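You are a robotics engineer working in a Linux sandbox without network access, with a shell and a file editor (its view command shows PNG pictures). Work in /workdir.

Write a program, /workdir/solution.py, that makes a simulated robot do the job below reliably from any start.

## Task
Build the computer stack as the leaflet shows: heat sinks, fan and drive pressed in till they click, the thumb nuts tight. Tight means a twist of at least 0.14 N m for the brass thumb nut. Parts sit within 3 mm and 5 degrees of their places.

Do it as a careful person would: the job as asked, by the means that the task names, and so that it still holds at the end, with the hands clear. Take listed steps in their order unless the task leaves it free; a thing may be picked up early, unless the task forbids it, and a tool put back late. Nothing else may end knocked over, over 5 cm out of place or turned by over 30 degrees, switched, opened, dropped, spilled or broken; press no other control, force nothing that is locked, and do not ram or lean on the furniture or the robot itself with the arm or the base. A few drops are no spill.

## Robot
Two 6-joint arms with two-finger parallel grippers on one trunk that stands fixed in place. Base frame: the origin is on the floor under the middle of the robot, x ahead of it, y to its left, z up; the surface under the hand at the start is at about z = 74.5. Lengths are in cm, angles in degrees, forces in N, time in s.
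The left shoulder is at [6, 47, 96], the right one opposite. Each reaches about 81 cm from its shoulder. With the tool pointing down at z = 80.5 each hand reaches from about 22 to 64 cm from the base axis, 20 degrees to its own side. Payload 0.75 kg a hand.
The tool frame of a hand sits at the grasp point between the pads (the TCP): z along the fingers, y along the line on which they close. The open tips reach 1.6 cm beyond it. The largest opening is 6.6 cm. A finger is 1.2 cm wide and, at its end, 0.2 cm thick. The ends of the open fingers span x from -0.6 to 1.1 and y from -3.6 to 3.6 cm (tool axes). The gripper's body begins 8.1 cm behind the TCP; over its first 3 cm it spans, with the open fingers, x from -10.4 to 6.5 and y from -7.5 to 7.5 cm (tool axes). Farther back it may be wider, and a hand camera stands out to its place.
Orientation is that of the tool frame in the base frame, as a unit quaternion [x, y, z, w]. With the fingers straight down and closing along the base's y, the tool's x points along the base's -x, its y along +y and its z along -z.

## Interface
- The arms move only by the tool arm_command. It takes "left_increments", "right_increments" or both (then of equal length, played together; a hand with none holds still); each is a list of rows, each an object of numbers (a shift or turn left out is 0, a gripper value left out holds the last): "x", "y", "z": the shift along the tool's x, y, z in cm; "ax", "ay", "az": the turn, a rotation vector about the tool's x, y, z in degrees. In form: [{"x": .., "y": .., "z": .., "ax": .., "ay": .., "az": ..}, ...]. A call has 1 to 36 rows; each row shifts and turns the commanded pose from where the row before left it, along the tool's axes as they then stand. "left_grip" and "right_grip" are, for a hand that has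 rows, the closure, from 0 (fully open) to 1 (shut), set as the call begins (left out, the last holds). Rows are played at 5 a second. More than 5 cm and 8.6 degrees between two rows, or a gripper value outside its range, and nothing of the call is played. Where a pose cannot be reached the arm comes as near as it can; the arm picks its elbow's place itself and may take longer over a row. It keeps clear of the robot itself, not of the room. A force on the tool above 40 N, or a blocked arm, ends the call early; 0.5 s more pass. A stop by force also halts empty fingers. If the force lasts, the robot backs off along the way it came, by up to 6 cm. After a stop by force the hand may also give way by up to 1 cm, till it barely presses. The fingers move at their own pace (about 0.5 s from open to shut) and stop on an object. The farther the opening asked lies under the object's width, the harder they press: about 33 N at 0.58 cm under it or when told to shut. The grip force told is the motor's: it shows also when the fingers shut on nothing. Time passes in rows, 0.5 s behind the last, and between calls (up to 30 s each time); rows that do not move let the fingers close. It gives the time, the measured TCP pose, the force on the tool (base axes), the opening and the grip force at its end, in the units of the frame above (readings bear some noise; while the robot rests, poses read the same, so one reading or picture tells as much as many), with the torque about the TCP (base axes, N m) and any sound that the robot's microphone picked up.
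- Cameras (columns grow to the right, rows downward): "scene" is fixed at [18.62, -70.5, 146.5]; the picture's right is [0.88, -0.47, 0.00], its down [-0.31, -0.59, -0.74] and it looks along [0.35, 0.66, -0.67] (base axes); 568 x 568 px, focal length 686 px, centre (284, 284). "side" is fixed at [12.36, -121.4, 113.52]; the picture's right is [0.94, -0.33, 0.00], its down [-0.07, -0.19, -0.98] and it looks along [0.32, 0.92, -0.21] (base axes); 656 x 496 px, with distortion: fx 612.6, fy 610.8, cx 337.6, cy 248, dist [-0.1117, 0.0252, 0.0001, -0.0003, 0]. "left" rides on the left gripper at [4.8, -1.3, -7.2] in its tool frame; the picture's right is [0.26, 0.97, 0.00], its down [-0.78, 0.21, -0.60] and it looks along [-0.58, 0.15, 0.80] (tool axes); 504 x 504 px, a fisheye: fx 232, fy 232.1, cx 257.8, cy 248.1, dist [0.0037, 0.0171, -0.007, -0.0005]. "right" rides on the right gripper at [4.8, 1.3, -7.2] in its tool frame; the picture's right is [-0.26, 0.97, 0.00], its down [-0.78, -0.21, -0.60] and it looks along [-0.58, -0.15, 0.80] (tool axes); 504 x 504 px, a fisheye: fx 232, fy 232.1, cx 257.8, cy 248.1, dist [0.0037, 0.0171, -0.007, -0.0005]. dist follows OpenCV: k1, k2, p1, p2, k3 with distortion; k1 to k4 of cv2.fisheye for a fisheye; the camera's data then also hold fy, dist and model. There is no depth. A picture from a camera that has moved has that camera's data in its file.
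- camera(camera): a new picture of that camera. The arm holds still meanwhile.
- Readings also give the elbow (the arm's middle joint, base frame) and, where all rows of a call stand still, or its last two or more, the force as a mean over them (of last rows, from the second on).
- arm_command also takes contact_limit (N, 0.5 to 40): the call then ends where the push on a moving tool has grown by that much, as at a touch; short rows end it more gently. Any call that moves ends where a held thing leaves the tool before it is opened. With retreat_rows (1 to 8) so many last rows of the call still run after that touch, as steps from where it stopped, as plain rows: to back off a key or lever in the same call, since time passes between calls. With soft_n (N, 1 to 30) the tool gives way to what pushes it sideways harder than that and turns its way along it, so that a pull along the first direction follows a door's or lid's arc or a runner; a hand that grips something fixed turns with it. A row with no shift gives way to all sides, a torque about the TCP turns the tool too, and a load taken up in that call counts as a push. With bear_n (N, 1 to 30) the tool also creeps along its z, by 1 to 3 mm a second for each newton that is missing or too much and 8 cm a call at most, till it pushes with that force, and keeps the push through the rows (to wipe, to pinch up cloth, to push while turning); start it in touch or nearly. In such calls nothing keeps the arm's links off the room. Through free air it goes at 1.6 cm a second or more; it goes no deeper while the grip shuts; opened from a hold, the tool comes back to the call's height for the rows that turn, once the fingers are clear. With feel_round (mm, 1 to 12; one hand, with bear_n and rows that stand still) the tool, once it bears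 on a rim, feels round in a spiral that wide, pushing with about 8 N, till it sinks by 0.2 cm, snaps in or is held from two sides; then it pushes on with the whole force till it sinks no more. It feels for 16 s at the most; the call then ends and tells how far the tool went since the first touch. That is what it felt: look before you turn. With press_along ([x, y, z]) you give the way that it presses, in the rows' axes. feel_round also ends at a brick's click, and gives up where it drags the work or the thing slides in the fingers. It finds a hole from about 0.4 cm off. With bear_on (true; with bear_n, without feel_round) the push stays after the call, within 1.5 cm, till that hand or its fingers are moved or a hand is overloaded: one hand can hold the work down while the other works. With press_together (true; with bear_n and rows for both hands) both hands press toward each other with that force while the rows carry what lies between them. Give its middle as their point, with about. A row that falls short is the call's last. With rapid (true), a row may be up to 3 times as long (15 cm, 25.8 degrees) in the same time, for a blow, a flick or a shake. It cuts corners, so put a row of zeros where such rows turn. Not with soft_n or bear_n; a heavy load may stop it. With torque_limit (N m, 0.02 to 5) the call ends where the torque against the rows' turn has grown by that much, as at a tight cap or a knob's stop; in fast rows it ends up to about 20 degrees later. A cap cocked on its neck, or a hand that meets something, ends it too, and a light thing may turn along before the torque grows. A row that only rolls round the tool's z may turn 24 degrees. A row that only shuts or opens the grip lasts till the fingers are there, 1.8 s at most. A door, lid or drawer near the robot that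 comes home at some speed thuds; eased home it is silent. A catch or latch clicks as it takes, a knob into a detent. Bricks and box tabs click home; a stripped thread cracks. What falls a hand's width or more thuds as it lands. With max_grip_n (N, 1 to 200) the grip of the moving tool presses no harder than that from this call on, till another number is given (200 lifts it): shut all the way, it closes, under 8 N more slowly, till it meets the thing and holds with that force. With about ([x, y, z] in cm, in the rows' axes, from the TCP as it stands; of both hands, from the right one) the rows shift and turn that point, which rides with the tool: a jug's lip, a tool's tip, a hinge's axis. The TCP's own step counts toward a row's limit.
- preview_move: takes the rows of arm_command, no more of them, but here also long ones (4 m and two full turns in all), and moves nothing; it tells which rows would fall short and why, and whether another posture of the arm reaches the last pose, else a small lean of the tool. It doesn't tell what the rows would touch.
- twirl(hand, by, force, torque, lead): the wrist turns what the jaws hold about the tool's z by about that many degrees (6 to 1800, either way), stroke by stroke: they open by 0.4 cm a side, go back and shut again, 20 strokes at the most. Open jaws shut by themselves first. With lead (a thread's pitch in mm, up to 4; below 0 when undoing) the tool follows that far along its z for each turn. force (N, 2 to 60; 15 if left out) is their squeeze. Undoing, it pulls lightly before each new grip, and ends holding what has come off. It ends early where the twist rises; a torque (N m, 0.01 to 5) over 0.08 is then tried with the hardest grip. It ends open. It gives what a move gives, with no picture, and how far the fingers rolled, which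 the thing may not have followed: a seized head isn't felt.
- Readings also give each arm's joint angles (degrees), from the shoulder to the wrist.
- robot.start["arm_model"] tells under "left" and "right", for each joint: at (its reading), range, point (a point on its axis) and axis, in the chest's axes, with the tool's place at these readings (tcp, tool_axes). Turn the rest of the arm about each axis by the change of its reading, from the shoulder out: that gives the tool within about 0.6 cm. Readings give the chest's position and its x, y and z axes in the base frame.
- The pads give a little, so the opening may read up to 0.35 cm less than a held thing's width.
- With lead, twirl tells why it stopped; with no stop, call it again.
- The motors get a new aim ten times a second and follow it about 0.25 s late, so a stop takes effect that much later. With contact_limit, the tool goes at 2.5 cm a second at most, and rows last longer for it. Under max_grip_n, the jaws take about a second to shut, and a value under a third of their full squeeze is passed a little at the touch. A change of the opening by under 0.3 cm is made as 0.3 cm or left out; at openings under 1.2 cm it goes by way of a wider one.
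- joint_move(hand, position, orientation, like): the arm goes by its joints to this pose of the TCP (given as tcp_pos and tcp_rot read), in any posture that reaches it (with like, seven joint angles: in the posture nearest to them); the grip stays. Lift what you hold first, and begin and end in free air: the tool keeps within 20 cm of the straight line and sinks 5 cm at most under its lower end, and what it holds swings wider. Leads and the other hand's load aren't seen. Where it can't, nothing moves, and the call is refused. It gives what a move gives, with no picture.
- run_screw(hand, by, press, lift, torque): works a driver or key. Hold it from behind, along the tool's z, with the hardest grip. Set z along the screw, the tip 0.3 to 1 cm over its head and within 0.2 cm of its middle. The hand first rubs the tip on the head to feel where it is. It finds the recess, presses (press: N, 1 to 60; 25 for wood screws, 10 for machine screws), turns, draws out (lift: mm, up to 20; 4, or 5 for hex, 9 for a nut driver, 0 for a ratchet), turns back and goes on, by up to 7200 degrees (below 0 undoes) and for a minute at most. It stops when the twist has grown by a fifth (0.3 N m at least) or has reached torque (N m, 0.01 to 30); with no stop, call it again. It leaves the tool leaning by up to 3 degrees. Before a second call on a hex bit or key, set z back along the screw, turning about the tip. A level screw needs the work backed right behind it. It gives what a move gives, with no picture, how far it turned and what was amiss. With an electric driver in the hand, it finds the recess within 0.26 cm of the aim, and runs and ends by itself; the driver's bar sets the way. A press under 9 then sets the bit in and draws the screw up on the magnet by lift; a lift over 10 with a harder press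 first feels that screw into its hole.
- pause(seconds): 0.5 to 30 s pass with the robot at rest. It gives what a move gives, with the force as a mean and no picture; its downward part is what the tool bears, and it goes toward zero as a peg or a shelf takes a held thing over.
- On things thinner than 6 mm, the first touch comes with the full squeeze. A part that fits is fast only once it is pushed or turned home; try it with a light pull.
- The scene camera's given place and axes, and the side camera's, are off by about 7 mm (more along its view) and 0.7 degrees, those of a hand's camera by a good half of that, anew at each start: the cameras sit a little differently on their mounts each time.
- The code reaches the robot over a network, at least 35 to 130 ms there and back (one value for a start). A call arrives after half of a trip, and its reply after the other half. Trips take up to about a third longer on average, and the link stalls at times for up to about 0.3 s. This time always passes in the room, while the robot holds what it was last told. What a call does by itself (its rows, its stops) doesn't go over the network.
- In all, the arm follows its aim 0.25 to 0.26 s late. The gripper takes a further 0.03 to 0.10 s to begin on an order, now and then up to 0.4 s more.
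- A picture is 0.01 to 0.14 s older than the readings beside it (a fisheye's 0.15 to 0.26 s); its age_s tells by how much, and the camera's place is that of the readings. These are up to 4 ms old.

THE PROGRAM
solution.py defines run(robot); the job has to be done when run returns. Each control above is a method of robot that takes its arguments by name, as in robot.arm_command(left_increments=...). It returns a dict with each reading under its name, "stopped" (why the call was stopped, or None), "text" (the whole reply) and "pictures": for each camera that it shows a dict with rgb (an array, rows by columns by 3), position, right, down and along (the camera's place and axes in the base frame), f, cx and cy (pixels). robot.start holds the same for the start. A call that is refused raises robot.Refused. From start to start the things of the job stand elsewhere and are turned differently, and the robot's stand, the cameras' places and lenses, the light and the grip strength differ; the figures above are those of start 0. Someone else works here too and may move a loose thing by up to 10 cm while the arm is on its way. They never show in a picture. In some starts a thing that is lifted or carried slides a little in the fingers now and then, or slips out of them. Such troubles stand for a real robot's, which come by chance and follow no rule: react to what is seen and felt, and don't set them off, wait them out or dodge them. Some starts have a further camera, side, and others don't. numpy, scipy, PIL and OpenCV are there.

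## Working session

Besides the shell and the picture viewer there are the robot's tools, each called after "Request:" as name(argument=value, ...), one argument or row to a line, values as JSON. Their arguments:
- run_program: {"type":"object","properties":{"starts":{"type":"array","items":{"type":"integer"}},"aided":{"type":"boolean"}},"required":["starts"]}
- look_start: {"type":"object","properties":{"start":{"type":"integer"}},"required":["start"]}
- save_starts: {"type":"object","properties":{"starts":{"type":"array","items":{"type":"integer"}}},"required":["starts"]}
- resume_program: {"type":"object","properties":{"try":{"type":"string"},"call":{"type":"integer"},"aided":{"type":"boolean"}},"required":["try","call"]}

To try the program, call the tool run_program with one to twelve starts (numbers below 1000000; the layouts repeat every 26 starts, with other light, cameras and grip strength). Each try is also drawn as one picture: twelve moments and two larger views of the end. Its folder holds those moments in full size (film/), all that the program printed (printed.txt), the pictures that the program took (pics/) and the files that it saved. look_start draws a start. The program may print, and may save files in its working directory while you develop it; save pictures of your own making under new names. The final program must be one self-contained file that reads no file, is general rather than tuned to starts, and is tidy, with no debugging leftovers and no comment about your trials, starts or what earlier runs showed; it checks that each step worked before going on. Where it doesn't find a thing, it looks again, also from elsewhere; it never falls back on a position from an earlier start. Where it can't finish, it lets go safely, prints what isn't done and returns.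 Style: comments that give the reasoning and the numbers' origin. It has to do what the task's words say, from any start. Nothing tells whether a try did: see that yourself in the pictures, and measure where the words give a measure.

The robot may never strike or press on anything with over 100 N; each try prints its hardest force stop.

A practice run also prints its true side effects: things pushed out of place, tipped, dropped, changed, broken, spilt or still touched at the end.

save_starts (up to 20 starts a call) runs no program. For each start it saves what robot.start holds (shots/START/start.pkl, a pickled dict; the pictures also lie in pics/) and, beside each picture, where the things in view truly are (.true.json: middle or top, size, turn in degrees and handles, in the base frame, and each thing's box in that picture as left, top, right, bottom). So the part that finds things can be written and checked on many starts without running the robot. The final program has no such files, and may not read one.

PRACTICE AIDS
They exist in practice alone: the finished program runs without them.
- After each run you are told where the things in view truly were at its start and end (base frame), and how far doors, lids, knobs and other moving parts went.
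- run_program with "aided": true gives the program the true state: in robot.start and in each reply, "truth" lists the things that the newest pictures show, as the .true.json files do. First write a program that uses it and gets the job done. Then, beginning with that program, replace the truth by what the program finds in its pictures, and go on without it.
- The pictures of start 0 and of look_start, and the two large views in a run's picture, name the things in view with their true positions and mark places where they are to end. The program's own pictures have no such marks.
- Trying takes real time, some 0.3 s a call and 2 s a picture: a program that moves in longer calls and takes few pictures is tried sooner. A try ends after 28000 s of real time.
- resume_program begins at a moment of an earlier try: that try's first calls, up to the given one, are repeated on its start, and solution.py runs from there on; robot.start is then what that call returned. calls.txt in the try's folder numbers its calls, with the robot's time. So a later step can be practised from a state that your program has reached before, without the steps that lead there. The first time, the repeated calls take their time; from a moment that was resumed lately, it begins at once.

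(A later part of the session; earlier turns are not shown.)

```bash
cd /workdir && cat src/h_plan.py
```

```text
# ---------------------------------------------------------------------------
# Planning: grasps, free places and ways that touch nothing
# ---------------------------------------------------------------------------

# The left arm builds, because the boards wait on its side. With the fingers straight down
# it can work, and hover over the posts, up to this distance from its shoulder.
UPRIGHT_REACH = 57.0

# How high above a part's underside the fingers' ends take it. They stay above the sockets'
# rims (0.5 and 0.4 cm) and reach 0.5 cm below the long boards.
GRIP_HEIGHT = {MAIN: 0.95, ADDON: -0.5, PANEL: -0.45, FAN: 0.62, DRIVE: 0.62, LARGE_SINK: 0.85,
               SMALL_SINK: 0.75, LONG_SPACER: 1.9, SHORT_SPACER: 1.2, NUT: 0.5}
PLAY = 1.2   # how much wider than a thing the fingers open round it
OVER_POSTS = POST_TOP + 1.3   # the height at which a part's underside passes over the frame


def hand_points(opening):
    """Points on the fingers and on the gripper's body, in the tool's axes."""
    depth, along, across = np.meshgrid([0, 0.3, 0.6, 1, 1.5, 2, 2.6, 3.3, 4, 4.8, 5.6, 6.5],
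                                       np.linspace(0, 1, 8), np.linspace(0, 1, 4))
    finger = np.stack([-0.12 - 0.365 * depth + along * (0.97 + 0.565 * depth),
                       opening / 2 + 0.1 * depth + across * (0.24 + 0.33 * depth),
                       TIP - depth], -1).reshape(-1, 3)
    body = np.stack(np.meshgrid(np.linspace(-10.4, 6.5, 12), np.linspace(-7.5, 7.5, 11),
                                [-8.1, -12, -16]), -1).reshape(-1, 3)
    outside = (body[:, 2] > -9) | (np.abs(body[:, 0] + 1.95) > 8)
    return np.vstack([finger, finger * (1, -1, 1), body[outside]])


def load_points(load):
    """Points on a held thing, in the tool's axes."""
    if load is None:
        return np.zeros((0, 3))
    shares = np.stack(np.meshgrid(*[np.linspace(-0.5, 0.5, 9)] * 2, [0, 1]), -1).reshape(-1, 3)
    return apply(load.pose, shares * load.kind.size)


def distances(mask):
    """For each cell, the distance to the nearest one of a mask."""
    return cv2.distanceTransform((~mask).astype(np.uint8), cv2.DIST_L2, 5) * CELL


class Obstacles:
    """The height of everything on the table, widened by a near, a fair and a good margin."""

    MARGINS, COSTS = (0.25, 0.5, 1.25), (40, 4, 1.5)

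    def __init__(self, scene, but=(), also=()):
        self.heights = scene.floor.heights.copy()
        for thing in but:
            if not thing.on_table:
                # What a thing rests on, the rack or the peg plate, isn't in the way of its grasp.
                self.heights[(distances(footprint(thing)) < 2.5) & (self.heights < 2)] = 0
        for thing in [*scene.map.things, *also]:
            if thing not in but:
                raise_heights(self.heights, thing.model, thing.pose)
        # A lost frame may have been moved by 10 cm, and reaches 9 cm from its middle.
        self.unsure = NOWHERE
        if scene.frame_is_lost():
            self.unsure = np.linalg.norm(GRID - scene.frame_was[:2], axis=-1) < 19
        self.layers = np.dstack([cv2.dilate(self.heights, disc(margin / CELL))
                                 for margin in self.MARGINS])

    def cost(self, tool, points):
        points = apply(tool, points)
        depths = (at_cells(self.layers, points) + TABLE - points[:, 2:]).max(0)
        return np.clip(depths / 0.3 + 0.3, 0, 1) @ self.COSTS

    def safe_height(self, tool, points):
        """The TCP's height at which the points pass 1 cm over everything."""
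        points = apply(tool, points)
        return tool[2, 3] + 1.0 + (at_cells(self.layers, points)[:, 2] + TABLE - points[:, 2]).max()

    def spots(self, kind, builder, keep_out):
        """Free places for a part, 1.5 cm apart, with a cost for crowded and for far ones."""
        room = np.minimum(distances((self.heights > 0) | self.unsure), distances(keep_out) + 1.5)
        room = room[::6, ::6].ravel() - length(kind.size[:2]) / 2
        spots = GRID[::6, ::6].reshape(-1, 2)
        reach = np.linalg.norm(spots - builder.shoulder[:2], axis=1)
        costs = 1.5 * np.maximum(3.5 - room, 0) + np.where(reach < UPRIGHT_REACH - 1, 0, reach / 3)
        usable = (room > (0.6 if kind in BOARDS else 1.2)) & (reach > 28) & (reach < 66)
        return spots[usable], costs[usable]


class Option:
    """A pose for an arm's tool, the width between its fingers there, and its cost."""

    def __init__(self, arm, tool, width, cost):
        self.arm, self.tool, self.width, self.cost = arm, tool, width, cost

    @property
    def opening(self):
        return min(self.width + PLAY, FULL_OPENING)


def best_option(options, obstacles, limit=30, sequel=None):
    """The cheapest option, with the costs of its clearance, posture and sequel; or None.

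    Those three costs together must stay under the limit.
    """
    best = None
    for option in sorted(options, key=lambda option: option.cost):
        allowed = min(limit, best.cost - option.cost) if best else limit
        if allowed <= 0:
            break
        if option.arm.reaches(option.tool):
            more = obstacles.cost(option.tool, hand_points(option.opening))
            if more < allowed:
                more += option.arm.strain(option.tool)
            if more < allowed and sequel:
                more += sequel(option)
            if more < allowed:
                option.cost += more
                best = option
    return best


def pinch(stance, yaw, lean=0.0, side=0.0):
    """The tool's pose with the middle between the fingers' ends at a stance's origin."""
    rotation = tool_rotation(yaw, lean, side)
    # A leaning pad meets an upright side a little behind its end.
    return stance @ pose(rotation, -rotation @ (PAD_X, 0, TIP) + (
        about_z(yaw) @ (0.3 * np.sin(lean * DEG), 0, 0)))


def board_grasps(thing, builder):
    stance = thing.pose @ shift(z=GRIP_HEIGHT[thing.kind])
    if thing.kind is MAIN:
        # The board lies too flat for its edges, so it is taken by its middle port.
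        for yaw, lean, side in product((0, 180), range(-32, 33, 8), range(-20, 21, 5)):
            tool = pinch(stance @ shift(-0.85, -2.1), yaw, lean, side)
            yield Option(builder, tool, 1.6, (abs(lean) + 3 * abs(side)) / 8
                         + angle_between(tool[:3, 2], -UP) / 20)
    else:
        for yaw, lean, side in product((0, 180), range(-16, 17, 4), (0, -2.5, 2.5, -5, 5)):
            yield Option(builder, pinch(stance, yaw, lean, side), thing.kind.size[1],
                         (abs(lean) + 3 * abs(side)) / 4)


def part_grasps(thing, arms, spots, spot_costs):
    """Upright grasps of the building arm are the cheapest; all others go by way of a spot."""
    kind = thing.kind
    if thing.lying:
        # Taken with the camera's side up and set down with it low, a tube comes to stand.
        stance = pose(about_z(heading(thing.pose[:3, 2])), thing.middle - 0.15 * UP)
        for arm, yaw, lean in product(arms, (0, 180), (-35, -30, 55, 60)):
            yield Option(arm, pinch(stance, yaw, lean), kind.size[0], 8 + (lean > 0) + lean / 100)
        return
    for arm, lean in product(arms, (0, -10, *range(8, 51, 6))):
        # The part is set down with the lean with which it was taken, which adds to the reach.
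        near = np.linalg.norm(spots - arm.shoulder[:2], axis=1) < (
            ARM_LENGTH - 2 + HAND_LENGTH * np.sin(abs(lean) * DEG))
        detour = 6 + abs(lean) / 10 + spot_costs[near].min(initial=40)
        height = max(GRIP_HEIGHT[kind], 0.25 + 0.5 * np.sin(abs(lean) * DEG))
        for yaw in range(0, 360, 15):
            askew = abs(wrap(yaw, 90)) if kind.period else 0
            width = np.abs(about_z(yaw)[:2, 1]) @ kind.size[:2] if kind.period else kind.size[0]
            tool = pinch(thing.pose @ shift(z=height), yaw, lean)
            if arm is arms[0] and lean == askew == 0:
                # The wrist is to spin a nut, so that is taken near the wrist's axis.
                yield Option(arm, tool @ shift((PAD_X - 0.08) * (kind is NUT)), width, 0)
            elif askew < (20 if kind is DRIVE else 40):
                yield Option(arm, tool, width, detour + askew / 4)


def favour(options, near):
    """Adds a cost for turning away from the pose near, if one is given."""
    for option in options:
        if near is not None:
            # The trace of the turn between them is 1 + 2 cos of its angle.
            option.cost += 8 * ((near[:3, :3] * option.tool[:3, :3]).sum() < 2.9)
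        yield option


def best_grasp(scene, thing, keep_out=NOWHERE, but=(), also=(), near=None, place=None):
    """The best way to take a thing, or None. Other things may be thought away, or added.

    If it is to go to a place in the frame, a grasp must also let the hand get there.
    """
    def seating(grasp):
        load = Load(thing, inverse(grasp.tool) @ thing.pose, grasp.width)
        if grasp.arm is not arms[0] or not load.sits_well:
            return 0
        seat = best_seat(grasp.arm, load, frames[0], place, obstacles)
        return min(seat.cost / 10, 5) if seat else np.inf

    arms, obstacles = scene.map.arms, Obstacles(scene, (thing, *but), also)
    frames = scene.all_of(FRAME) if place and thing.kind.period else []
    if thing.kind in BOARDS:
        options = board_grasps(thing, arms[0])
    else:
        options = part_grasps(thing, arms, *obstacles.spots(thing.kind, arms[0], keep_out))
    return best_option(favour(options, near), obstacles, sequel=frames and seating)


def best_resting_place(scene, arm, keep_out=NOWHERE):
    """The best way to set the held thing upright on free table, or None."""
    load, obstacles, arm_at = arm.load, Obstacles(scene), arm.tool[:2, 3]
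    turned = [pose(about_z(yaw)) @ inverse(load.pose) for yaw in range(0, 360, 30)]
    spots = zip(*obstacles.spots(load.kind, scene.map.arms[0], keep_out))
    return best_option((Option(arm, shift(*spot, TABLE) @ tool, arm.opening,
                               cost + length(spot - arm_at) / 15)
                        for spot, cost in spots for tool in turned), obstacles)


def best_seat(arm, load, frame, place, obstacles):
    """The best pose of the tool that puts its load at a place in the frame, or None."""
    options = []
    for yaw in range(0, 360, load.kind.period or 15):
        tool = frame.pose @ pose(about_z(yaw), place) @ inverse(load.pose)
        # The camera should hang over the frame's middle, from where it sees most of it.
        aside = angle_between(tool[:3, 0] * (1, 1, 0), (frame.middle - tool[:3, 3]) * (1, 1, 0))
        option = Option(arm, tool, load.width - 0.3, aside / 60 * (load.kind not in BOARDS))
        option.seat = pose(about_z(yaw), place)
        if arm.reaches(shift(z=OVER_POSTS - place[2]) @ tool):
            options.append(option)
    return best_option(options, obstacles, 200)


def presses(arm, frame, kind, place):
    """The tool's poses with the fingers' ends on the top of a part in its place."""
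    top = frame.pose @ shift(*place) @ shift(z=kind.size[2])
    stance, opening, yaws = top, 0.0, range(0, 360, 15)
    if kind is SMALL_SINK:
        # Its socket lies beyond the studs, so the main board would tip. The other finger
        # holds that down by the large sink, which is 4.2 cm away and 0.2 cm higher.
        stance = top @ pose(turn((0, 3.8 * DEG, 0))) @ shift(-2.1, 0.1)
        opening, yaws = 4.0, (-90, 90)
    for yaw in yaws:
        tool = pinch(stance, yaw)
        yield Option(arm, tool, opening - PLAY, angle_between(tool[:3, 0], arm.tool[:3, 0]) / 60)


def out_of_reach(where, builder):
    """How far the farthest post of a frame at this pose lies beyond the upright reach."""
    posts = apply(where, [(x, y, 0) for x, y in POSTS])
    return np.linalg.norm(posts[:, :2] - builder.shoulder[:2], axis=1).max() - UPRIGHT_REACH


def finished_stack(where):
    """The room that the stack will take at this pose, with 0.5 cm to spare."""
    stack = Thing(FRAME, Model(), where, True)
    stack.model.block(0, 0, 0, PLATE_TOP, 8.0, 4.7)
    stack.model.block(0, 0, 0, PANEL_LEVEL + 1.5, 7.1, 3.6)
    return stack


def lane(grasp):
    """The table over which the hand, in this grasp, is lower than the finished stack."""
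    points = apply(grasp.tool, hand_points(grasp.opening))
    low = points[points[:, 2] < TABLE + PANEL_LEVEL + 2]
    return fill_hull(np.zeros(NOWHERE.shape, np.uint8), cells(low)) > 0


def pulled(where, post, way):
    """The frame's pose after a post has been pulled some way.

    Friction acts some 7 cm from the frame's middle, so it swings in behind the post.
    """
    for step in np.tile(way / 5, (5, 1)):
        lever = where[:3, :3] @ (*post, 0)
        spin = turn(np.cross(lever, step) / (7.0 ** 2 + lever @ lever))
        where = pose(spin @ where[:3, :3], where[:3, 3] + lever + step - spin @ lever)
    return where


def in_lanes(where, gaps):
    """Whether the stack would stand in a lane. gaps holds the cells' distances from them."""
    outline = [(x, y, 0) for x in np.linspace(-7.1, 7.1, 9) for y in (-3.6, 0, 3.6)]
    return at_cells(gaps, apply(where, outline)).min() < 1.5


class Pull:
    """A straight pull on one post: its way, the frame's pose at its end and the table swept."""

    PLATE = np.array([(-7.5, -4.2, 0), (7.5, -4.2, 0), (7.5, 4.2, 0), (-7.5, 4.2, 0)])

    def __init__(self, grasp, way, end, swept, cost):
        self.grasp, self.way, self.end, self.swept = grasp, way, end, swept > 0
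        self.cost, self.parts = grasp.cost + length(way) / 2 + cost, []


def pulls_along(frame, post, grasp, direction, gaps):
    """The pull in one direction that brings the frame within reach and out of the lanes.

    While it is out of reach, one that leaves it in a lane will also do, and at worst
    a short one that brings it nearer and turns it for the next.
    """
    end, swept = frame.pose, np.zeros(NOWHERE.shape, np.uint8)
    too_far = out_of_reach(end, grasp.arm) > 0
    for gone in range(1, 35):
        end = pulled(end, post, direction)
        # The farther it goes, the less sure its turn is.
        margin = np.sign(Pull.PLATE) * min(0.25 * gone, 1.2)
        fill_hull(swept, cells(apply(end, Pull.PLATE + margin)))
        beyond = out_of_reach(end, grasp.arm) + 1.5
        if beyond < 0 and not in_lanes(end, gaps):
            yield Pull(grasp, direction * gone, end, swept, 0)
            return
        if too_far and (beyond < 0 or gone == 7):
            yield Pull(grasp, direction * gone, end, swept, 100 + 10 * max(beyond, 0))
            too_far = beyond >= 0


def post_grasp(scene, frame, post):
    """The best grasp of a post, as low as the parts on it allow, so that the frame doesn't tip."""
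    rest = Thing(FRAME, Model(), frame.pose)
    rest.model.solids = frame.model.solids[(frame.model.solids[:, :2] != post).any(1)
                                           | (frame.model.solids[:, 3] < POST_TOP - 0.5)]
    obstacles = Obstacles(scene, [frame], [rest])
    level = min(at_cells(obstacles.heights, apply(frame.pose, (*post, 0))) + 1.0, POST_TOP - 0.3)
    capped = any(kind is NUT and place[:2] == post for kind, place, _ in STEPS[:scene.built])
    return best_option([Option(scene.map.arms[0], pinch(frame.pose @ shift(*post, level), yaw, lean),
                               NUT.size[0] if capped else 0.55, lean / 8)
                        for yaw in range(0, 360, 15) for lean in range(0, 36, 5)], obstacles)


def plan_pull(scene, frame, gaps):
    """The best pull, with the parts that lie in its way; or None."""
    others = [(thing, footprint(thing)) for thing in scene.map.things if thing is not frame]
    fixed = (scene.floor.heights > 0) & ~grown(footprint(frame), 0.5 / CELL)
    inward, best = heading(scene.map.arms[0].shoulder - frame.middle), None
    for post in POSTS:
        grasp = post_grasp(scene, frame, post)
        for swerve in range(-104, 105, 8) if grasp else ():
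            for pull in pulls_along(frame, post, grasp, about_z(inward + swerve)[:, 0], gaps):
                pull.parts = [thing for thing, cover in others if (cover & pull.swept).any()]
                pull.cost += 10 * np.count_nonzero(fixed & pull.swept) * CELL ** 2 + sum(
                    {MAIN: 15, ADDON: np.inf, PANEL: np.inf}.get(thing.kind, 6)
                    for thing in pull.parts)
                if pull.cost < (best.cost if best else np.inf):
                    best = pull
    return best
```

```bash
cd /workdir && cat src/i_hands.py
```

```text
# ---------------------------------------------------------------------------
# Looking, taking and setting down
# ---------------------------------------------------------------------------

# Places of the TCP from which the cameras see all of the work place past the fingers:
# x, y and the lean. At 21.5 cm over the table a picture covers 28 x 55 cm.
LOOKOUTS = {
    "left": [(35, 10, 0), (35, 37, 0), (45, 34, 0), (55, 36, 10), (55, 12, 16), (44, 10, 0)],
    "right": [(35, -8, 0), (35, -26, 0), (45, -22, 0), (55, -25, 14), (53, -8, 18)]}
LOOKOUT_HEIGHT = 96.0
PARKING = {"left": (24, 44, 100), "right": (24, -38, 100)}


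class Hands:
    """The two arms, working one at a time in the scene."""

    def __init__(self, robot):
        self.link = Link(robot)
        self.arms = [Arm(self.link, hand) for hand in ("left", "right")]
        self.builder, self.active = self.arms[0], None
        self.scene = Scene(self.arms)
        self.rounds = 0
        self.hints = {}   # for a kind, the place round which a missing one should be sought

    def wake(self):
        """Finds where each camera sits by its own fingers, against the bare table."""
        for arm in self.arms:
            arm.synchronise()
            self.park(arm)
        for arm in self.arms[::-1]:
            self.take_turn(arm)
            for x, y, lean in LOOKOUTS[arm.hand]:
                self.travel(arm, pose(tool_rotation(0, lean), (x, y, LOOKOUT_HEIGHT)))
                fit = Fit(Picture(self.link.shot(arm.hand)), finger_model(arm.opening),
                          inverse(arm.mount), spread(0.45, 0.3)).search()
                NOTE("track", "fingers", fit, True)  #DEV
                if fit.support > 0.6:
                    arm.mount = inverse(fit.pose)
                    break

    def park(self, arm):
        self.travel(arm, pose(DOWN, PARKING[arm.hand]))

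    def take_turn(self, arm):
        if self.active not in (arm, None):
            self.park(self.active)
        self.active = arm

    def look(self, arm):
        return View(arm, self.link.shot(arm.hand))

    def look_at(self, place, yaw=0, height=13, beyond=2):
        """A view of a place from above, with the hand turned by yaw from its usual way."""
        arm = self.builder
        if length((place - arm.shoulder)[:2]) > UPRIGHT_REACH + 6:
            arm = min(self.arms, key=lambda arm: length(place - arm.shoulder))
        yaw += heading(place - arm.shoulder)
        self.take_turn(arm)
        self.travel(arm, pose(tool_rotation(yaw), (*place[:2], TABLE + height)
                              + about_z(yaw) @ (beyond, 0, 0)), FULL_OPENING)
        return self.look(arm)

    def search(self, place, wanted):
        """Looks round a place from up to three sides, for as long as something is wanted.

        The views slant by 22 degrees, because straight below the camera brass glares white.
        """
        for yaw in (0, 110, -110):
            if wanted():
                self.scene.update(self.look_at(place, yaw, height=17, beyond=-5), search=True)

    def survey(self):
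        """Looks over the whole work place, each time from slightly different places."""
        aside = about_z(137 * self.rounds) @ (3.0 * (self.rounds > 0), 0, 0)
        self.rounds += 1
        scene, views = self.scene, []
        for arm in sorted(self.arms, key=lambda arm: arm is not self.active):
            self.take_turn(arm)
            for x, y, lean in LOOKOUTS[arm.hand]:
                place = np.minimum((x, y, LOOKOUT_HEIGHT) + aside, (55, 99, 99))
                self.travel(arm, pose(tool_rotation(0, lean), place), FULL_OPENING)
                views.append(self.look(arm))
        scene.take_in(views)
        for patch in scene.floor.patches():
            self.search(patch, lambda: at_cells(scene.floor.heights, patch) > 0
                        and any(map(scene.lacks, SMALL_PARTS)))

    def follow_hints(self):
        """Searches round the places where things have gone missing."""
        if self.scene.frame_is_lost():
            self.hints[FRAME] = self.scene.frame_was
        while self.hints:
            kind, place = self.hints.popitem()
            self.search(place, lambda: self.scene.lacks(kind))

    def find(self, kind):
        """A loose thing of this kind, the one that is taken most easily."""
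        def effort(thing):
            grasp = best_grasp(self.scene, thing) if kind.count > 1 else None
            return 10 * (thing.misses + thing.setbacks) + (grasp.cost if grasp else 100)

        self.follow_hints()
        for _ in range(3):
            things = [thing for thing in self.scene.all_of(kind) if thing.misses < 2]
            if things:
                return min(things, key=effort)
            self.survey()
        raise Trouble(f"no {kind.name} can be seen")

    def travel(self, arm, target, opening=None):
        """Goes up as far as needed, across and down. A load is kept, and carried low."""
        start, opening = arm.tool, None if arm.load else opening
        if self.scene.floor is None:
            height = LOOKOUT_HEIGHT - 1
        else:
            obstacles = Obstacles(self.scene)
            points = np.vstack([hand_points(arm.opening), hand_points(opening or arm.opening),
                                load_points(arm.load)])
            # A spacer that someone has moved, or a frame gone missing, may stand anywhere.
            unseen = (FRAME if self.scene.lacks(FRAME) else LONG_SPACER).size[2] + 0.5
            tools = [start] + [arm.forward(joints)[0] for _, joints
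                               in arm.path(arm.joints, arm.within_reach(target), 1.5)]
            height = max(max(obstacles.safe_height(tool, points),
                             TABLE + unseen - (points @ tool[2, :3]).min()) for tool in tools)
        stops = [at_height(where, height) for where in (start, target)
                 if where[2, 3] < height - 0.2]
        if opening and opening > arm.opening + 0.3 and start[2, 3] < height - 0.2:
            self.go(arm, stops.pop(0))
        self.go(arm, *stops, target, opening=opening)

    def go(self, arm, *targets, **how):
        """A move that must neither be stopped nor lose the load."""
        done = arm.move(*targets, **how)
        if arm.load and arm.opening < arm.load.width - 0.5:
            kind, arm.load = arm.load.kind, None
            self.hints[kind] = arm.tool[:3, 3]
            self.recover(arm)
            raise Trouble(f"the {kind.name} slipped out of the fingers")
        if not done:
            self.recover(arm)
            raise Trouble("the arm was stopped")

    def recover(self, arm):
        """Rises straight up after a stop."""
        arm.move(shift(z=max(87 - arm.tool[2, 3], 1)) @ arm.tool, step=2.0, learn=0)
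        arm.synchronise()

    def settle(self, arm, target, tolerance):
        """Comes down to a target in free air until the tool stands closely over it."""
        corners = np.vstack([(PAD_X, 0, TIP), load_points(arm.load)])
        for tries, above in enumerate((0.3, 0, 0, 0, 0)):
            self.go(arm, shift(z=above) @ target, step=1.0, learn=0.6)
            misses = apply(arm.tool, corners) - apply(target, corners)
            if not above and np.linalg.norm(misses[:, :2], axis=1).max() < tolerance:
                break
        NOTE("settle", tries, np.linalg.norm(misses[:, :2], axis=1).max(), misses[0])  #DEV

    def plan_grasp(self, thing, keep_out, place=None, near=None):
        """The best grasp. Where there is none, a neighbour that is in the way is moved first."""
        scene = self.scene
        grasp = best_grasp(scene, thing, keep_out, near=near, place=place)
        if grasp:
            return grasp
        thing.setbacks += 1
        for other in sorted(scene.all_of(MAIN, *SMALL_PARTS),
                            key=lambda other: length(other.middle - thing.middle))[:5]:
            freed = other is not thing and best_grasp(scene, thing, but=[other], place=place)
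            if freed and best_grasp(scene, other):
                self.relay(other, keep_out | lane(freed))
                raise Trouble(f"the {other.kind.name} was in the way")
        raise Trouble(f"the {thing.kind.name} can't be reached")

    def approach(self, thing, keep_out, place):
        """Hovers over a thing and looks at it closely. Returns the grasp."""
        grasp = self.plan_grasp(thing, keep_out, place)
        for _ in range(3):
            arm, planned = grasp.arm, grasp.tool
            self.take_turn(arm)
            hover = Obstacles(self.scene).safe_height(planned, hand_points(FULL_OPENING))
            self.travel(arm, at_height(planned, max(hover, planned[2, 3] + 3)), FULL_OPENING)
            if not self.scene.confirm(self.look(arm), thing):
                self.hints[thing.kind] = thing.middle
                raise Trouble(f"the {thing.kind.name} isn't where it was")
            # The same grasp is kept if it is nearly as good, as it was just measured in it.
            grasp = self.plan_grasp(thing, keep_out, place, near=planned)
            if grasp.arm is arm and turn_between(planned, grasp.tool) < 20:
                return grasp
        raise Trouble(f"no grasp of the {thing.kind.name} holds good on a closer look")

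    def pick(self, thing, keep_out=NOWHERE, place=None):
        """Takes a thing and lifts it clear. Returns the arm that holds it."""
        grasp, kind = self.approach(thing, keep_out, place), thing.kind
        arm, up = grasp.arm, thing.pose[:3, 2] if kind is MAIN else UP
        NOTE("grasp", arm.hand, kind.name, thing.middle, grasp.cost, angle_between(grasp.tool[:3, 2], -UP))  #DEV
        if kind in (ADDON, PANEL):
            self.settle(arm, shift(z=0.4 + BOARD - GRIP_HEIGHT[kind]) @ grasp.tool, 0.1)
        else:
            top = 1.0 if thing.lying else kind.size[2] - GRIP_HEIGHT[kind]
            over = shift(*up * (top + 0.4)) @ grasp.tool
            self.go(arm, at_height(over, arm.tool[2, 3]), opening=grasp.opening, learn=0.6)
            self.go(arm, over, step=1.5, learn=0.6)
        # Friction may hold the arm 0.6 cm short. If it stays high, a finger stands on the thing.
        for lower in (0, 0.2, 0.4):
            self.go(arm, shift(z=-lower) @ grasp.tool, step=0.6, learn=0)
            down = arm.tool[2, 3] - grasp.tool[2, 3] < 0.2
            if down:
                break
        before = arm.tool  #DEV
        if down:
            arm.grip(0)
        NOTE("closed", arm.opening, grasp.width, to_twist(inverse(before) @ arm.tool), down)  #DEV
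        if not (down and 0.5 * grasp.width < arm.opening < grasp.width + 0.5):
            arm.grip(grasp.opening)
            thing.setbacks += 1
            self.recover(arm)
            raise Trouble(f"the fingers missed the {kind.name}")
        self.scene.map.remove(thing)
        arm.load = Load(thing, inverse(arm.tool) @ thing.pose, arm.opening)
        self.go(arm, shift(z=2.5) @ grasp.tool, step=1.2, learn=0)
        arm.load.inspect(self.look(arm))
        if kind is MAIN:
            # It may have been leaning on a part, and hiding it.
            self.hints |= {other: thing.middle for other in SMALL_PARTS if self.scene.lacks(other)}
        return arm

    def release(self, arm, opening, rise):
        """Takes the load off the arm's springs, opens the fingers and rises."""
        arm.move(arm.tool, learn=0)
        load, arm.load = arm.load, None
        where = arm.tool
        arm.grip(min(opening, FULL_OPENING))
        arm.move(shift(z=rise) @ where, step=1.5, learn=0)
        return load and where @ load.pose

    def resting_place(self, arm, keep_out):
        """The best place for the held thing, or None if it has to go back where it came from."""
        if self.scene.frame_is_lost():
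            self.follow_hints()
            self.take_turn(arm)
        # A long board couldn't be taken by its edges again from the bare table.
        if arm.load.kind in (ADDON, PANEL):
            return None
        return best_resting_place(self.scene, arm, keep_out) or best_resting_place(self.scene, arm)

    def set_down(self, arm, keep_out=NOWHERE):
        """Stands the held thing on free table where the building arm can take it."""
        scene, load, seen = self.scene, arm.load, None
        self.take_turn(arm)
        for _ in range(3):
            spot = self.resting_place(arm, keep_out)
            tool = spot.tool if spot else load.origin.pose @ inverse(load.pose)
            place = tool @ load.pose
            if seen is not None and length((place - seen)[:3, 3]) < 3:
                break
            self.travel(arm, shift(z=3.6) @ tool)
            view, seen = self.look(arm), place
            load.inspect(view)
            scene.update(view, search=True, reach=24)
        NOTE("rest", arm.hand, load.kind.name, place[:3, 3], spot and spot.cost)  #DEV
        self.travel(arm, shift(z=3.6) @ tool)
        self.go(arm, shift(z=0.6) @ tool, step=1.5, learn=0.6)
        self.go(arm, shift(z=-0.05) @ tool, step=0.3, learn=0)
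        if arm.tool[2, 3] > tool[2, 3] + 0.5:
            scene.floor.block(place[:3, 3])
            self.recover(arm)
            raise Trouble(f"the {load.kind.name} doesn't come down on the table")
        where = self.release(arm, arm.opening + PLAY, 3.5)
        if spot:
            upright = pose(about_z(heading(where[:3, 0])), (*where[:2, 3], TABLE))
            scene.map.add(Thing(load.kind, load.model, upright, True),
                          spread([0.4, 0.4, 0.02], [0.2, 0.2, 6]))
        else:
            scene.map.add(load.origin, spread([0.4, 0.4, 0.1], [1, 1, 4]))

    def relay(self, thing, keep_out):
        self.set_down(self.pick(thing, keep_out), keep_out)
```

```bash
cd /workdir && cat src/j_job.py
```

```text
# ---------------------------------------------------------------------------
# The job
# ---------------------------------------------------------------------------

CLEAR = TABLE + OVER_POSTS + TIP + 0.7   # a height of the TCP with the fingers over the stack
ROLL_RANGE = 160                         # degrees either way, 15 short of the last joint's stops
TIGHT = 0.14 + 0.04                      # N m: the task's twist and the wrist's friction
AMPLY_TIGHT = 0.255                      # about where the whole frame begins to turn along
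NUT_OPENING = 2.9                        # leaves 0.5 cm on either side of a nut


class Job(Hands):
    """Builds the stack step by step."""

    def __init__(self, robot):
        super().__init__(robot)
        self.snaps_before, self.nut_is_down = 0, False

    def prepare(self):
        """Brings the frame within upright reach, where it shuts no far part off."""
        scene = self.scene
        for _ in range(20):
            frame = self.find(FRAME)
            grasps = {thing: best_grasp(scene, thing) for thing in scene.all_of(*SMALL_PARTS)}
            lanes = NOWHERE.copy()
            for thing, grasp in grasps.items():
                freed = not grasp and best_grasp(scene, thing, but=[frame])
                if freed:
                    lanes |= lane(freed)
            pull, gaps = None, distances(lanes)
            if out_of_reach(frame.pose, self.builder) > 0 or in_lanes(frame.pose, gaps + 0.7):
                pull = plan_pull(scene, frame, gaps)
            stack = finished_stack(pull.end if pull else frame.pose)
            first = (pull.parts if pull else []) + [
                thing for thing, grasp in grasps.items()
                if grasp and not best_grasp(scene, thing, but=[frame], also=[stack])]
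            NOTE("prepare", pull and (pull.way, pull.cost), [part.kind.name for part in first], lanes.any(), out_of_reach(frame.pose, self.builder))  #DEV
            if first:
                self.relay(first[0], lanes | (distances(pull.swept if pull else NOWHERE) < 1))
            elif pull:
                self.pull(frame, pull)
            else:
                return

    def pull(self, frame, pull):
        """Pulls the frame by a post, 9 cm at the most, and looks where it has got to."""
        arm, scene, grasp = self.builder, self.scene, pull.grasp
        self.take_turn(arm)
        hold = inverse(frame.pose) @ grasp.tool
        self.travel(arm, at_height(grasp.tool, CLEAR), grasp.opening)
        self.confirm_frame(self.look(arm), frame)
        tool = frame.pose @ hold
        self.go(arm, at_height(tool, TABLE + POST_TOP + TIP + 0.5), step=1.0, learn=0.6)
        self.go(arm, tool, step=1.5, learn=0)
        arm.grip(0)
        before = arm.tool
        if arm.opening > 0.15:
            arm.move(shift(*pull.way * min(1, 9 / length(pull.way))) @ tool, step=0.7, learn=0)
        gone = arm.tool[:3, 3] - before[:3, 3]
        self.release(arm, grasp.opening, CLEAR - tool[2, 3])
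        frame.pose = pulled(frame.pose, apply(hold, (PAD_X, 0, TIP))[:2], gone * (1, 1, 0))
        scene.map.loosen(frame, spread([0.8, 0.8, 0], [0, 0, 7]))
        expected = frame.pose  #DEV
        self.confirm_frame(self.look_at(frame.middle), frame)
        NOTE("pulled", gone, to_twist(inverse(expected) @ frame.pose))  #DEV

    def confirm_frame(self, view, frame):
        if not self.scene.confirm(view, frame):
            raise Trouble("the frame isn't where it was")

    def touched(self, frame):
        """The frame stands loose, so each touch may have shifted it a little."""
        self.scene.map.loosen(frame, spread([0.12, 0.12, 0], [0, 0, 0.8]))

    def fetch(self, kind, place):
        """Gets a part into the building hand, by way of the table where need be."""
        for _ in range(4):
            arm = self.pick(self.find(kind), place=place)
            if arm is self.builder and arm.load.sits_well:
                return
            self.set_down(arm)
        raise Trouble(f"the {kind.name} couldn't be taken upright")

    def sight(self, frame, seat):
        """Looks at the frame and the held part, and returns the tool's pose with that seated."""
        arm, view = self.builder, self.look(self.builder)
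        self.scene.update(view, reach=24)
        if frame.misses or frame not in self.scene.map.things:
            raise Trouble("the frame isn't where it was")
        if not (arm.load.inspect(view) and arm.load.sits_well):
            raise Trouble(f"the {arm.load.kind.name} has slid in the fingers")
        return frame.pose @ seat @ inverse(arm.load.pose)

    def insert(self, frame, place, entry):
        """Lowers the held part into its place, and returns the tool's pose there."""
        arm, kind = self.builder, self.builder.load.kind
        option = best_seat(arm, arm.load, frame, place, Obstacles(self.scene))
        if option is None:
            raise Trouble(f"the {kind.name} can't be brought to its place as it is held")
        NOTE("seat", kind.name, option.cost)  #DEV
        above, depth = shift(z=OVER_POSTS - place[2]), entry - place[2]
        lookout = above @ option.tool
        if kind in BOARDS:
            # A board hides what is under it, so the frame is looked at from beside it.
            lookout = min((shift(*side * lookout[:3, 1] * (1, 1, 0)) @ lookout
                           for side in (-11, 11)), key=lambda where: length(arm.wrist(where)))
        self.travel(arm, lookout)
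        tool = self.sight(frame, option.seat)
        if kind is NUT:
            # It goes on with the wrist wound back, so that the first stroke is a long one.
            spin = pose(about_z(ROLL_RANGE - arm.posture(tool)[5] / DEG))
            option.seat = option.seat @ spin
            tool = frame.pose @ option.seat @ inverse(arm.load.pose)
        if kind in BOARDS or entry < POST_TOP:
            self.go(arm, above @ tool, step=2.5)
        for attempt in range(7):
            if attempt or kind not in SPACERS:
                self.go(arm, shift(z=depth + 1.0) @ tool, step=1.5, learn=0.3 * (not attempt))
                tool = self.sight(frame, option.seat)
            # After two misses the aim circles round, in case the pictures mislead.
            aim = shift(*about_z(137 * attempt) @ (0.03 * attempt * (attempt > 1), 0, 0)) @ tool
            self.settle(arm, shift(z=depth + 0.25) @ aim, 0.07)
            if self.lower(aim, depth):
                return aim
            self.touched(frame)
        self.go(arm, shift(z=depth + 1.0) @ tool, step=1.5, learn=0)
        raise Trouble(f"the {kind.name} doesn't go into its place")

    def lower(self, tool, depth):
        """Goes down in stages, as long as the part follows. Returns whether it is down."""
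        arm = self.builder
        # The tool ends up to 0.15 cm from its aim; a part that is caught on a post or on a rim
        # holds it at least 0.25 cm higher. The large sink rests on its clips, a nut on its thread.
        stages = [(depth - 0.9, 0.28), (depth - 1.6, 0.5), (0.05, 0.5)] if depth > 2 else [
            (0, {LARGE_SINK: 0.3, NUT: 0.5}.get(arm.load.kind, 0.17))]
        for height, allowed in stages:
            self.go(arm, shift(z=height) @ tool, step=0.35 if height > depth - 1 else 0.9,
                    push=5 * (not height), learn=0)
            NOTE("gap", arm.load.kind.name, arm.tool[2, 3] - tool[2, 3] - height, allowed)  #DEV
            if arm.tool[2, 3] - tool[2, 3] > height + allowed:
                return False
        return True

    def put_in(self, index):
        """Fetches a step's part and leaves it in its place. A nut is given its first turn."""
        arm, (kind, place, entry) = self.builder, STEPS[index]
        self.fetch(kind, place)
        frame = self.find(FRAME)
        self.take_turn(arm)
        self.snaps_before, self.nut_is_down = self.link.snaps, False
        self.insert(frame, place, entry)
        self.touched(frame)
        self.scene.set_built(index + 1)
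        if kind is NUT:
            arm.load = None
            self.stroke()
        self.release(arm, max(arm.opening + 1.0, NUT_OPENING * (kind is NUT)),
                     CLEAR - arm.tool[2, 3])
        arm.grip(FULL_OPENING)

    def check_seat(self, index):
        """Looks for a step's part in its place and returns its pose. Else it is sought again."""
        kind, place, _ = STEPS[index]
        frame = self.find(FRAME)
        for yaw in (None, 0, 120, -120):
            if yaw is None:
                view = self.look(self.builder)
                if not self.scene.confirm(view, frame):
                    continue
            else:
                view = self.look_at(frame.middle, yaw)
                self.confirm_frame(view, frame)
            in_camera, others = inverse(view.camera) @ frame.pose, frame_model()
            for other, at, _ in STEPS[:index]:
                others.include(other.model, *at, weight=0)
            fit = Fit(view.picture, kind.model, in_camera @ shift(*place), spread(0.15, 1.5),
                      [(others, in_camera)]).search()
            NOTE("check", kind.name, fit)  #DEV
            if fit.support > 0.35:
                # A board that lies flat shows no corner more than 0.12 cm high.
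                rise = fit.twist[2] + np.abs(fit.twist[[4, 3]]) @ kind.size[:2] / 2
                if kind in BOARDS and rise > 0.2:
                    self.take_back(index, view.camera @ fit.pose, "is caught above its place")
                return view.camera @ fit.pose
        self.scene.set_built(index)
        self.hints[kind] = frame.middle
        raise Trouble(f"the {kind.name} isn't in its place")

    def take_back(self, index, where, fault):
        """Counts a part that sits badly as loose again, so that it is put in anew."""
        kind = STEPS[index][0]
        self.scene.set_built(index)
        self.scene.map.add(Thing(kind, kind.model, where), spread(0.1, 1))
        raise Trouble(f"the {kind.name} {fault}")

    def press_home(self, index):
        """Presses on a part's top with the fingers' ends, ever harder, until it snaps."""
        arm, (kind, place, _), frame = self.builder, STEPS[index], self.find(FRAME)
        option = best_option(presses(arm, frame, kind, place), Obstacles(self.scene), 200)
        if option is None:
            raise Trouble(f"the {kind.name} can't be reached to press it")
        self.take_turn(arm)
        self.travel(arm, at_height(option.tool, CLEAR), option.opening)
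        self.go(arm, shift(z=0.6) @ option.tool, step=1.5, learn=0.6)
        self.go(arm, shift(z=-0.2) @ option.tool, step=0.3, learn=0)
        # A snap takes up to 30 N. The reading holds 3 N of friction, and 40 N stop the arm.
        for push in range(6, 70, 5):
            done = arm.move(shift(z=-0.4) @ option.tool, step=0.3, push=push, learn=0)
            NOTE("gap", "press", arm.tool[:3, 3] - option.tool[:3, 3], push, arm.reading("force"))  #DEV
            if self.link.snaps > self.snaps_before or arm.reading("force")[2] > 34 or not done:
                break
        self.go(arm, at_height(option.tool, CLEAR), step=1.5, learn=0)
        self.touched(frame)

    def take_nut(self, nut, offset):
        """Winds the wrist back and shuts the fingers on a nut that is on its post.

        The nut comes to lie offset cm from the wrist's axis. Returns where it is.
        """
        arm = self.builder
        arm.move(arm.tool, learn=0)
        arm.roll(arm.reading("joint angles")[-1] - ROLL_RANGE, 23, opening=NUT_OPENING)
        view = self.look(arm)
        # The last push may have turned the whole frame a little.
        for doubt in (0.2, 0.6):
            fit = Fit(view.picture, NUT.model, inverse(view.camera) @ shift(*nut),
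                      spread([doubt, doubt, 0.07], 0.5)).search()
            NOTE("check", "nut", fit)  #DEV
            if fit.support > 0.4:
                break
        if fit.support < 0.33:
            raise Trouble("the thumb nut isn't between the fingers")
        nut = np.r_[(view.camera @ fit.pose)[:2, 3], nut[2]]
        # The fingers' ends stay midway between the panel and the nut's top.
        rotation = tool_rotation(heading(arm.tool[:3, 0]) + 180)
        tool = pose(rotation, nut + (0.55 + TIP) * UP - offset * rotation[:, 0])
        for _ in range(4):
            if length((arm.tool - tool)[:3, 3] * (1, 1, 0.7)) < 0.11:
                break
            arm.move(tool, step=0.7, learn=0.3)
        NOTE("centred", nut, apply(inverse(arm.tool), nut))  #DEV
        arm.grip(0)
        self.check_nut_held()
        return nut

    def check_nut_held(self):
        if self.builder.opening < NUT.size[0] - 0.4:
            raise Trouble("the thumb nut slipped out of the fingers")

    def stroke(self):
        """Turns the nut as far as the wrist goes. Returns whether it ran freely all the way."""
        arm = self.builder
        done = arm.roll(arm.reading("joint angles")[-1] + ROLL_RANGE, 20, feed=0.1,
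                        torque_limit=0.1)
        NOTE("gap", "roll", arm.tool[:3, 3], arm.reading("joint angles")[-1], arm.reading("wrist_torque")[2], arm.opening)  #DEV
        return done

    def wrench(self):
        """Turns on by up to 40 degrees about the pads' middle. Returns the highest twist read."""
        arm, twists = self.builder, []
        while len(twists) < 4 and max(twists, default=0) < AMPLY_TIGHT:
            arm.roll(10, 5, pivot=PAD_X)
            self.check_nut_held()
            twists.append(arm.reading("wrist_torque")[2])
        NOTE("gap", "wrench", np.array(twists), arm.tool[:3, 3], arm.opening)  #DEV
        return max(twists)

    def turn_home(self, nut):
        """Runs a nut down in long strokes, and tightens it in short ones.

        The fingers slip on the knurl at 0.15 to 0.3 N m, by the grip's strength, so they can't
        strip the thread. Each new hold winds it a little tighter, whereas a longer slip would
        roll the nut out of them.
        """
        twists = []
        for strokes in range(20):
            if not self.nut_is_down:
                # Each stroke takes the nut 0.45 mm down the 3 mm of thread.
                rest = max(0.25 - 0.045 * strokes, 0) * UP
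                nut = self.take_nut(nut + rest, 0.06) - rest
                self.nut_is_down, twists = not self.stroke(), []
                self.check_nut_held()
                continue
            nut = self.take_nut(nut, PAD_X)
            twists.append(self.wrench())
            if sum(int(twist > TIGHT) + int(twist > AMPLY_TIGHT) for twist in twists) >= 4:
                return
            self.nut_is_down = len(twists) < 2 or max(twists[-2:]) > TIGHT - 0.06
        raise Trouble("the thumb nut doesn't get tight")

    def screw_down(self, index):
        arm, frame = self.builder, self.find(FRAME)
        nut = apply(frame.pose, STEPS[index][1])
        self.take_turn(arm)
        wound = arm.posture(pose(DOWN, nut + (0.55 + TIP) * UP))
        wound[5] = ROLL_RANGE * DEG
        tool = arm.forward(wound)[0]
        self.travel(arm, at_height(tool, CLEAR), NUT_OPENING)
        self.go(arm, shift(z=1.2) @ tool, step=1.0, learn=0.6)
        try:
            self.turn_home(nut)
        finally:
            self.release(arm, NUT_OPENING, CLEAR - arm.tool[2, 3])
            self.scene.map.loosen(frame, NUDGE)
            arm.synchronise()
            arm.grip(FULL_OPENING)

    def do_step(self, index):
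        kind = STEPS[index][0]
        if self.scene.built == index:
            if not index or out_of_reach(self.find(FRAME).pose, self.builder) > 1.0:
                self.prepare()
            self.put_in(index)
        self.check_seat(index)
        if kind in SNAPPING and self.link.snaps == self.snaps_before:
            self.press_home(index)
            if self.link.snaps == self.snaps_before:
                self.take_back(index, self.check_seat(index), "didn't click")
        if kind is NUT:
            self.screw_down(index)
            self.check_seat(index)

    def empty_hands(self):
        for arm in self.arms:
            if arm.load:
                self.set_down(arm)

    def attempt(self, name, action, *arguments):
        """Tries an action with empty hands, eight times at the most. Returns whether it worked."""
        for _ in range(8):
            try:
                self.empty_hands()
                action(*arguments)
                return True
            except Trouble as trouble:
                print(f"{name}: {trouble}")
                NOTE("trouble", str(trouble))  #DEV
        return False

    def build(self, done=0):
        ready = self.attempt("waking", self.wake) and self.attempt("looking round", self.survey)
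        self.carry_on(ready, done)  #DEV
    def carry_on(self, ready, done):  #DEV
        while ready and done < len(STEPS):
            NOTE("step", self, done)  #DEV
            ready = self.attempt(STEPS[done][0].name, self.do_step, done)
            done += ready
        NOTE("step", self, done)  #DEV
        NOTE("audit", self, done)  #DEV
        for arm in self.arms:
            self.attempt("parking", self.park, arm)
        if done < len(STEPS):
            print("not done:", ", ".join(kind.name for kind, _, _ in STEPS[done:]))


def run(robot):
    Job(robot).build()
```

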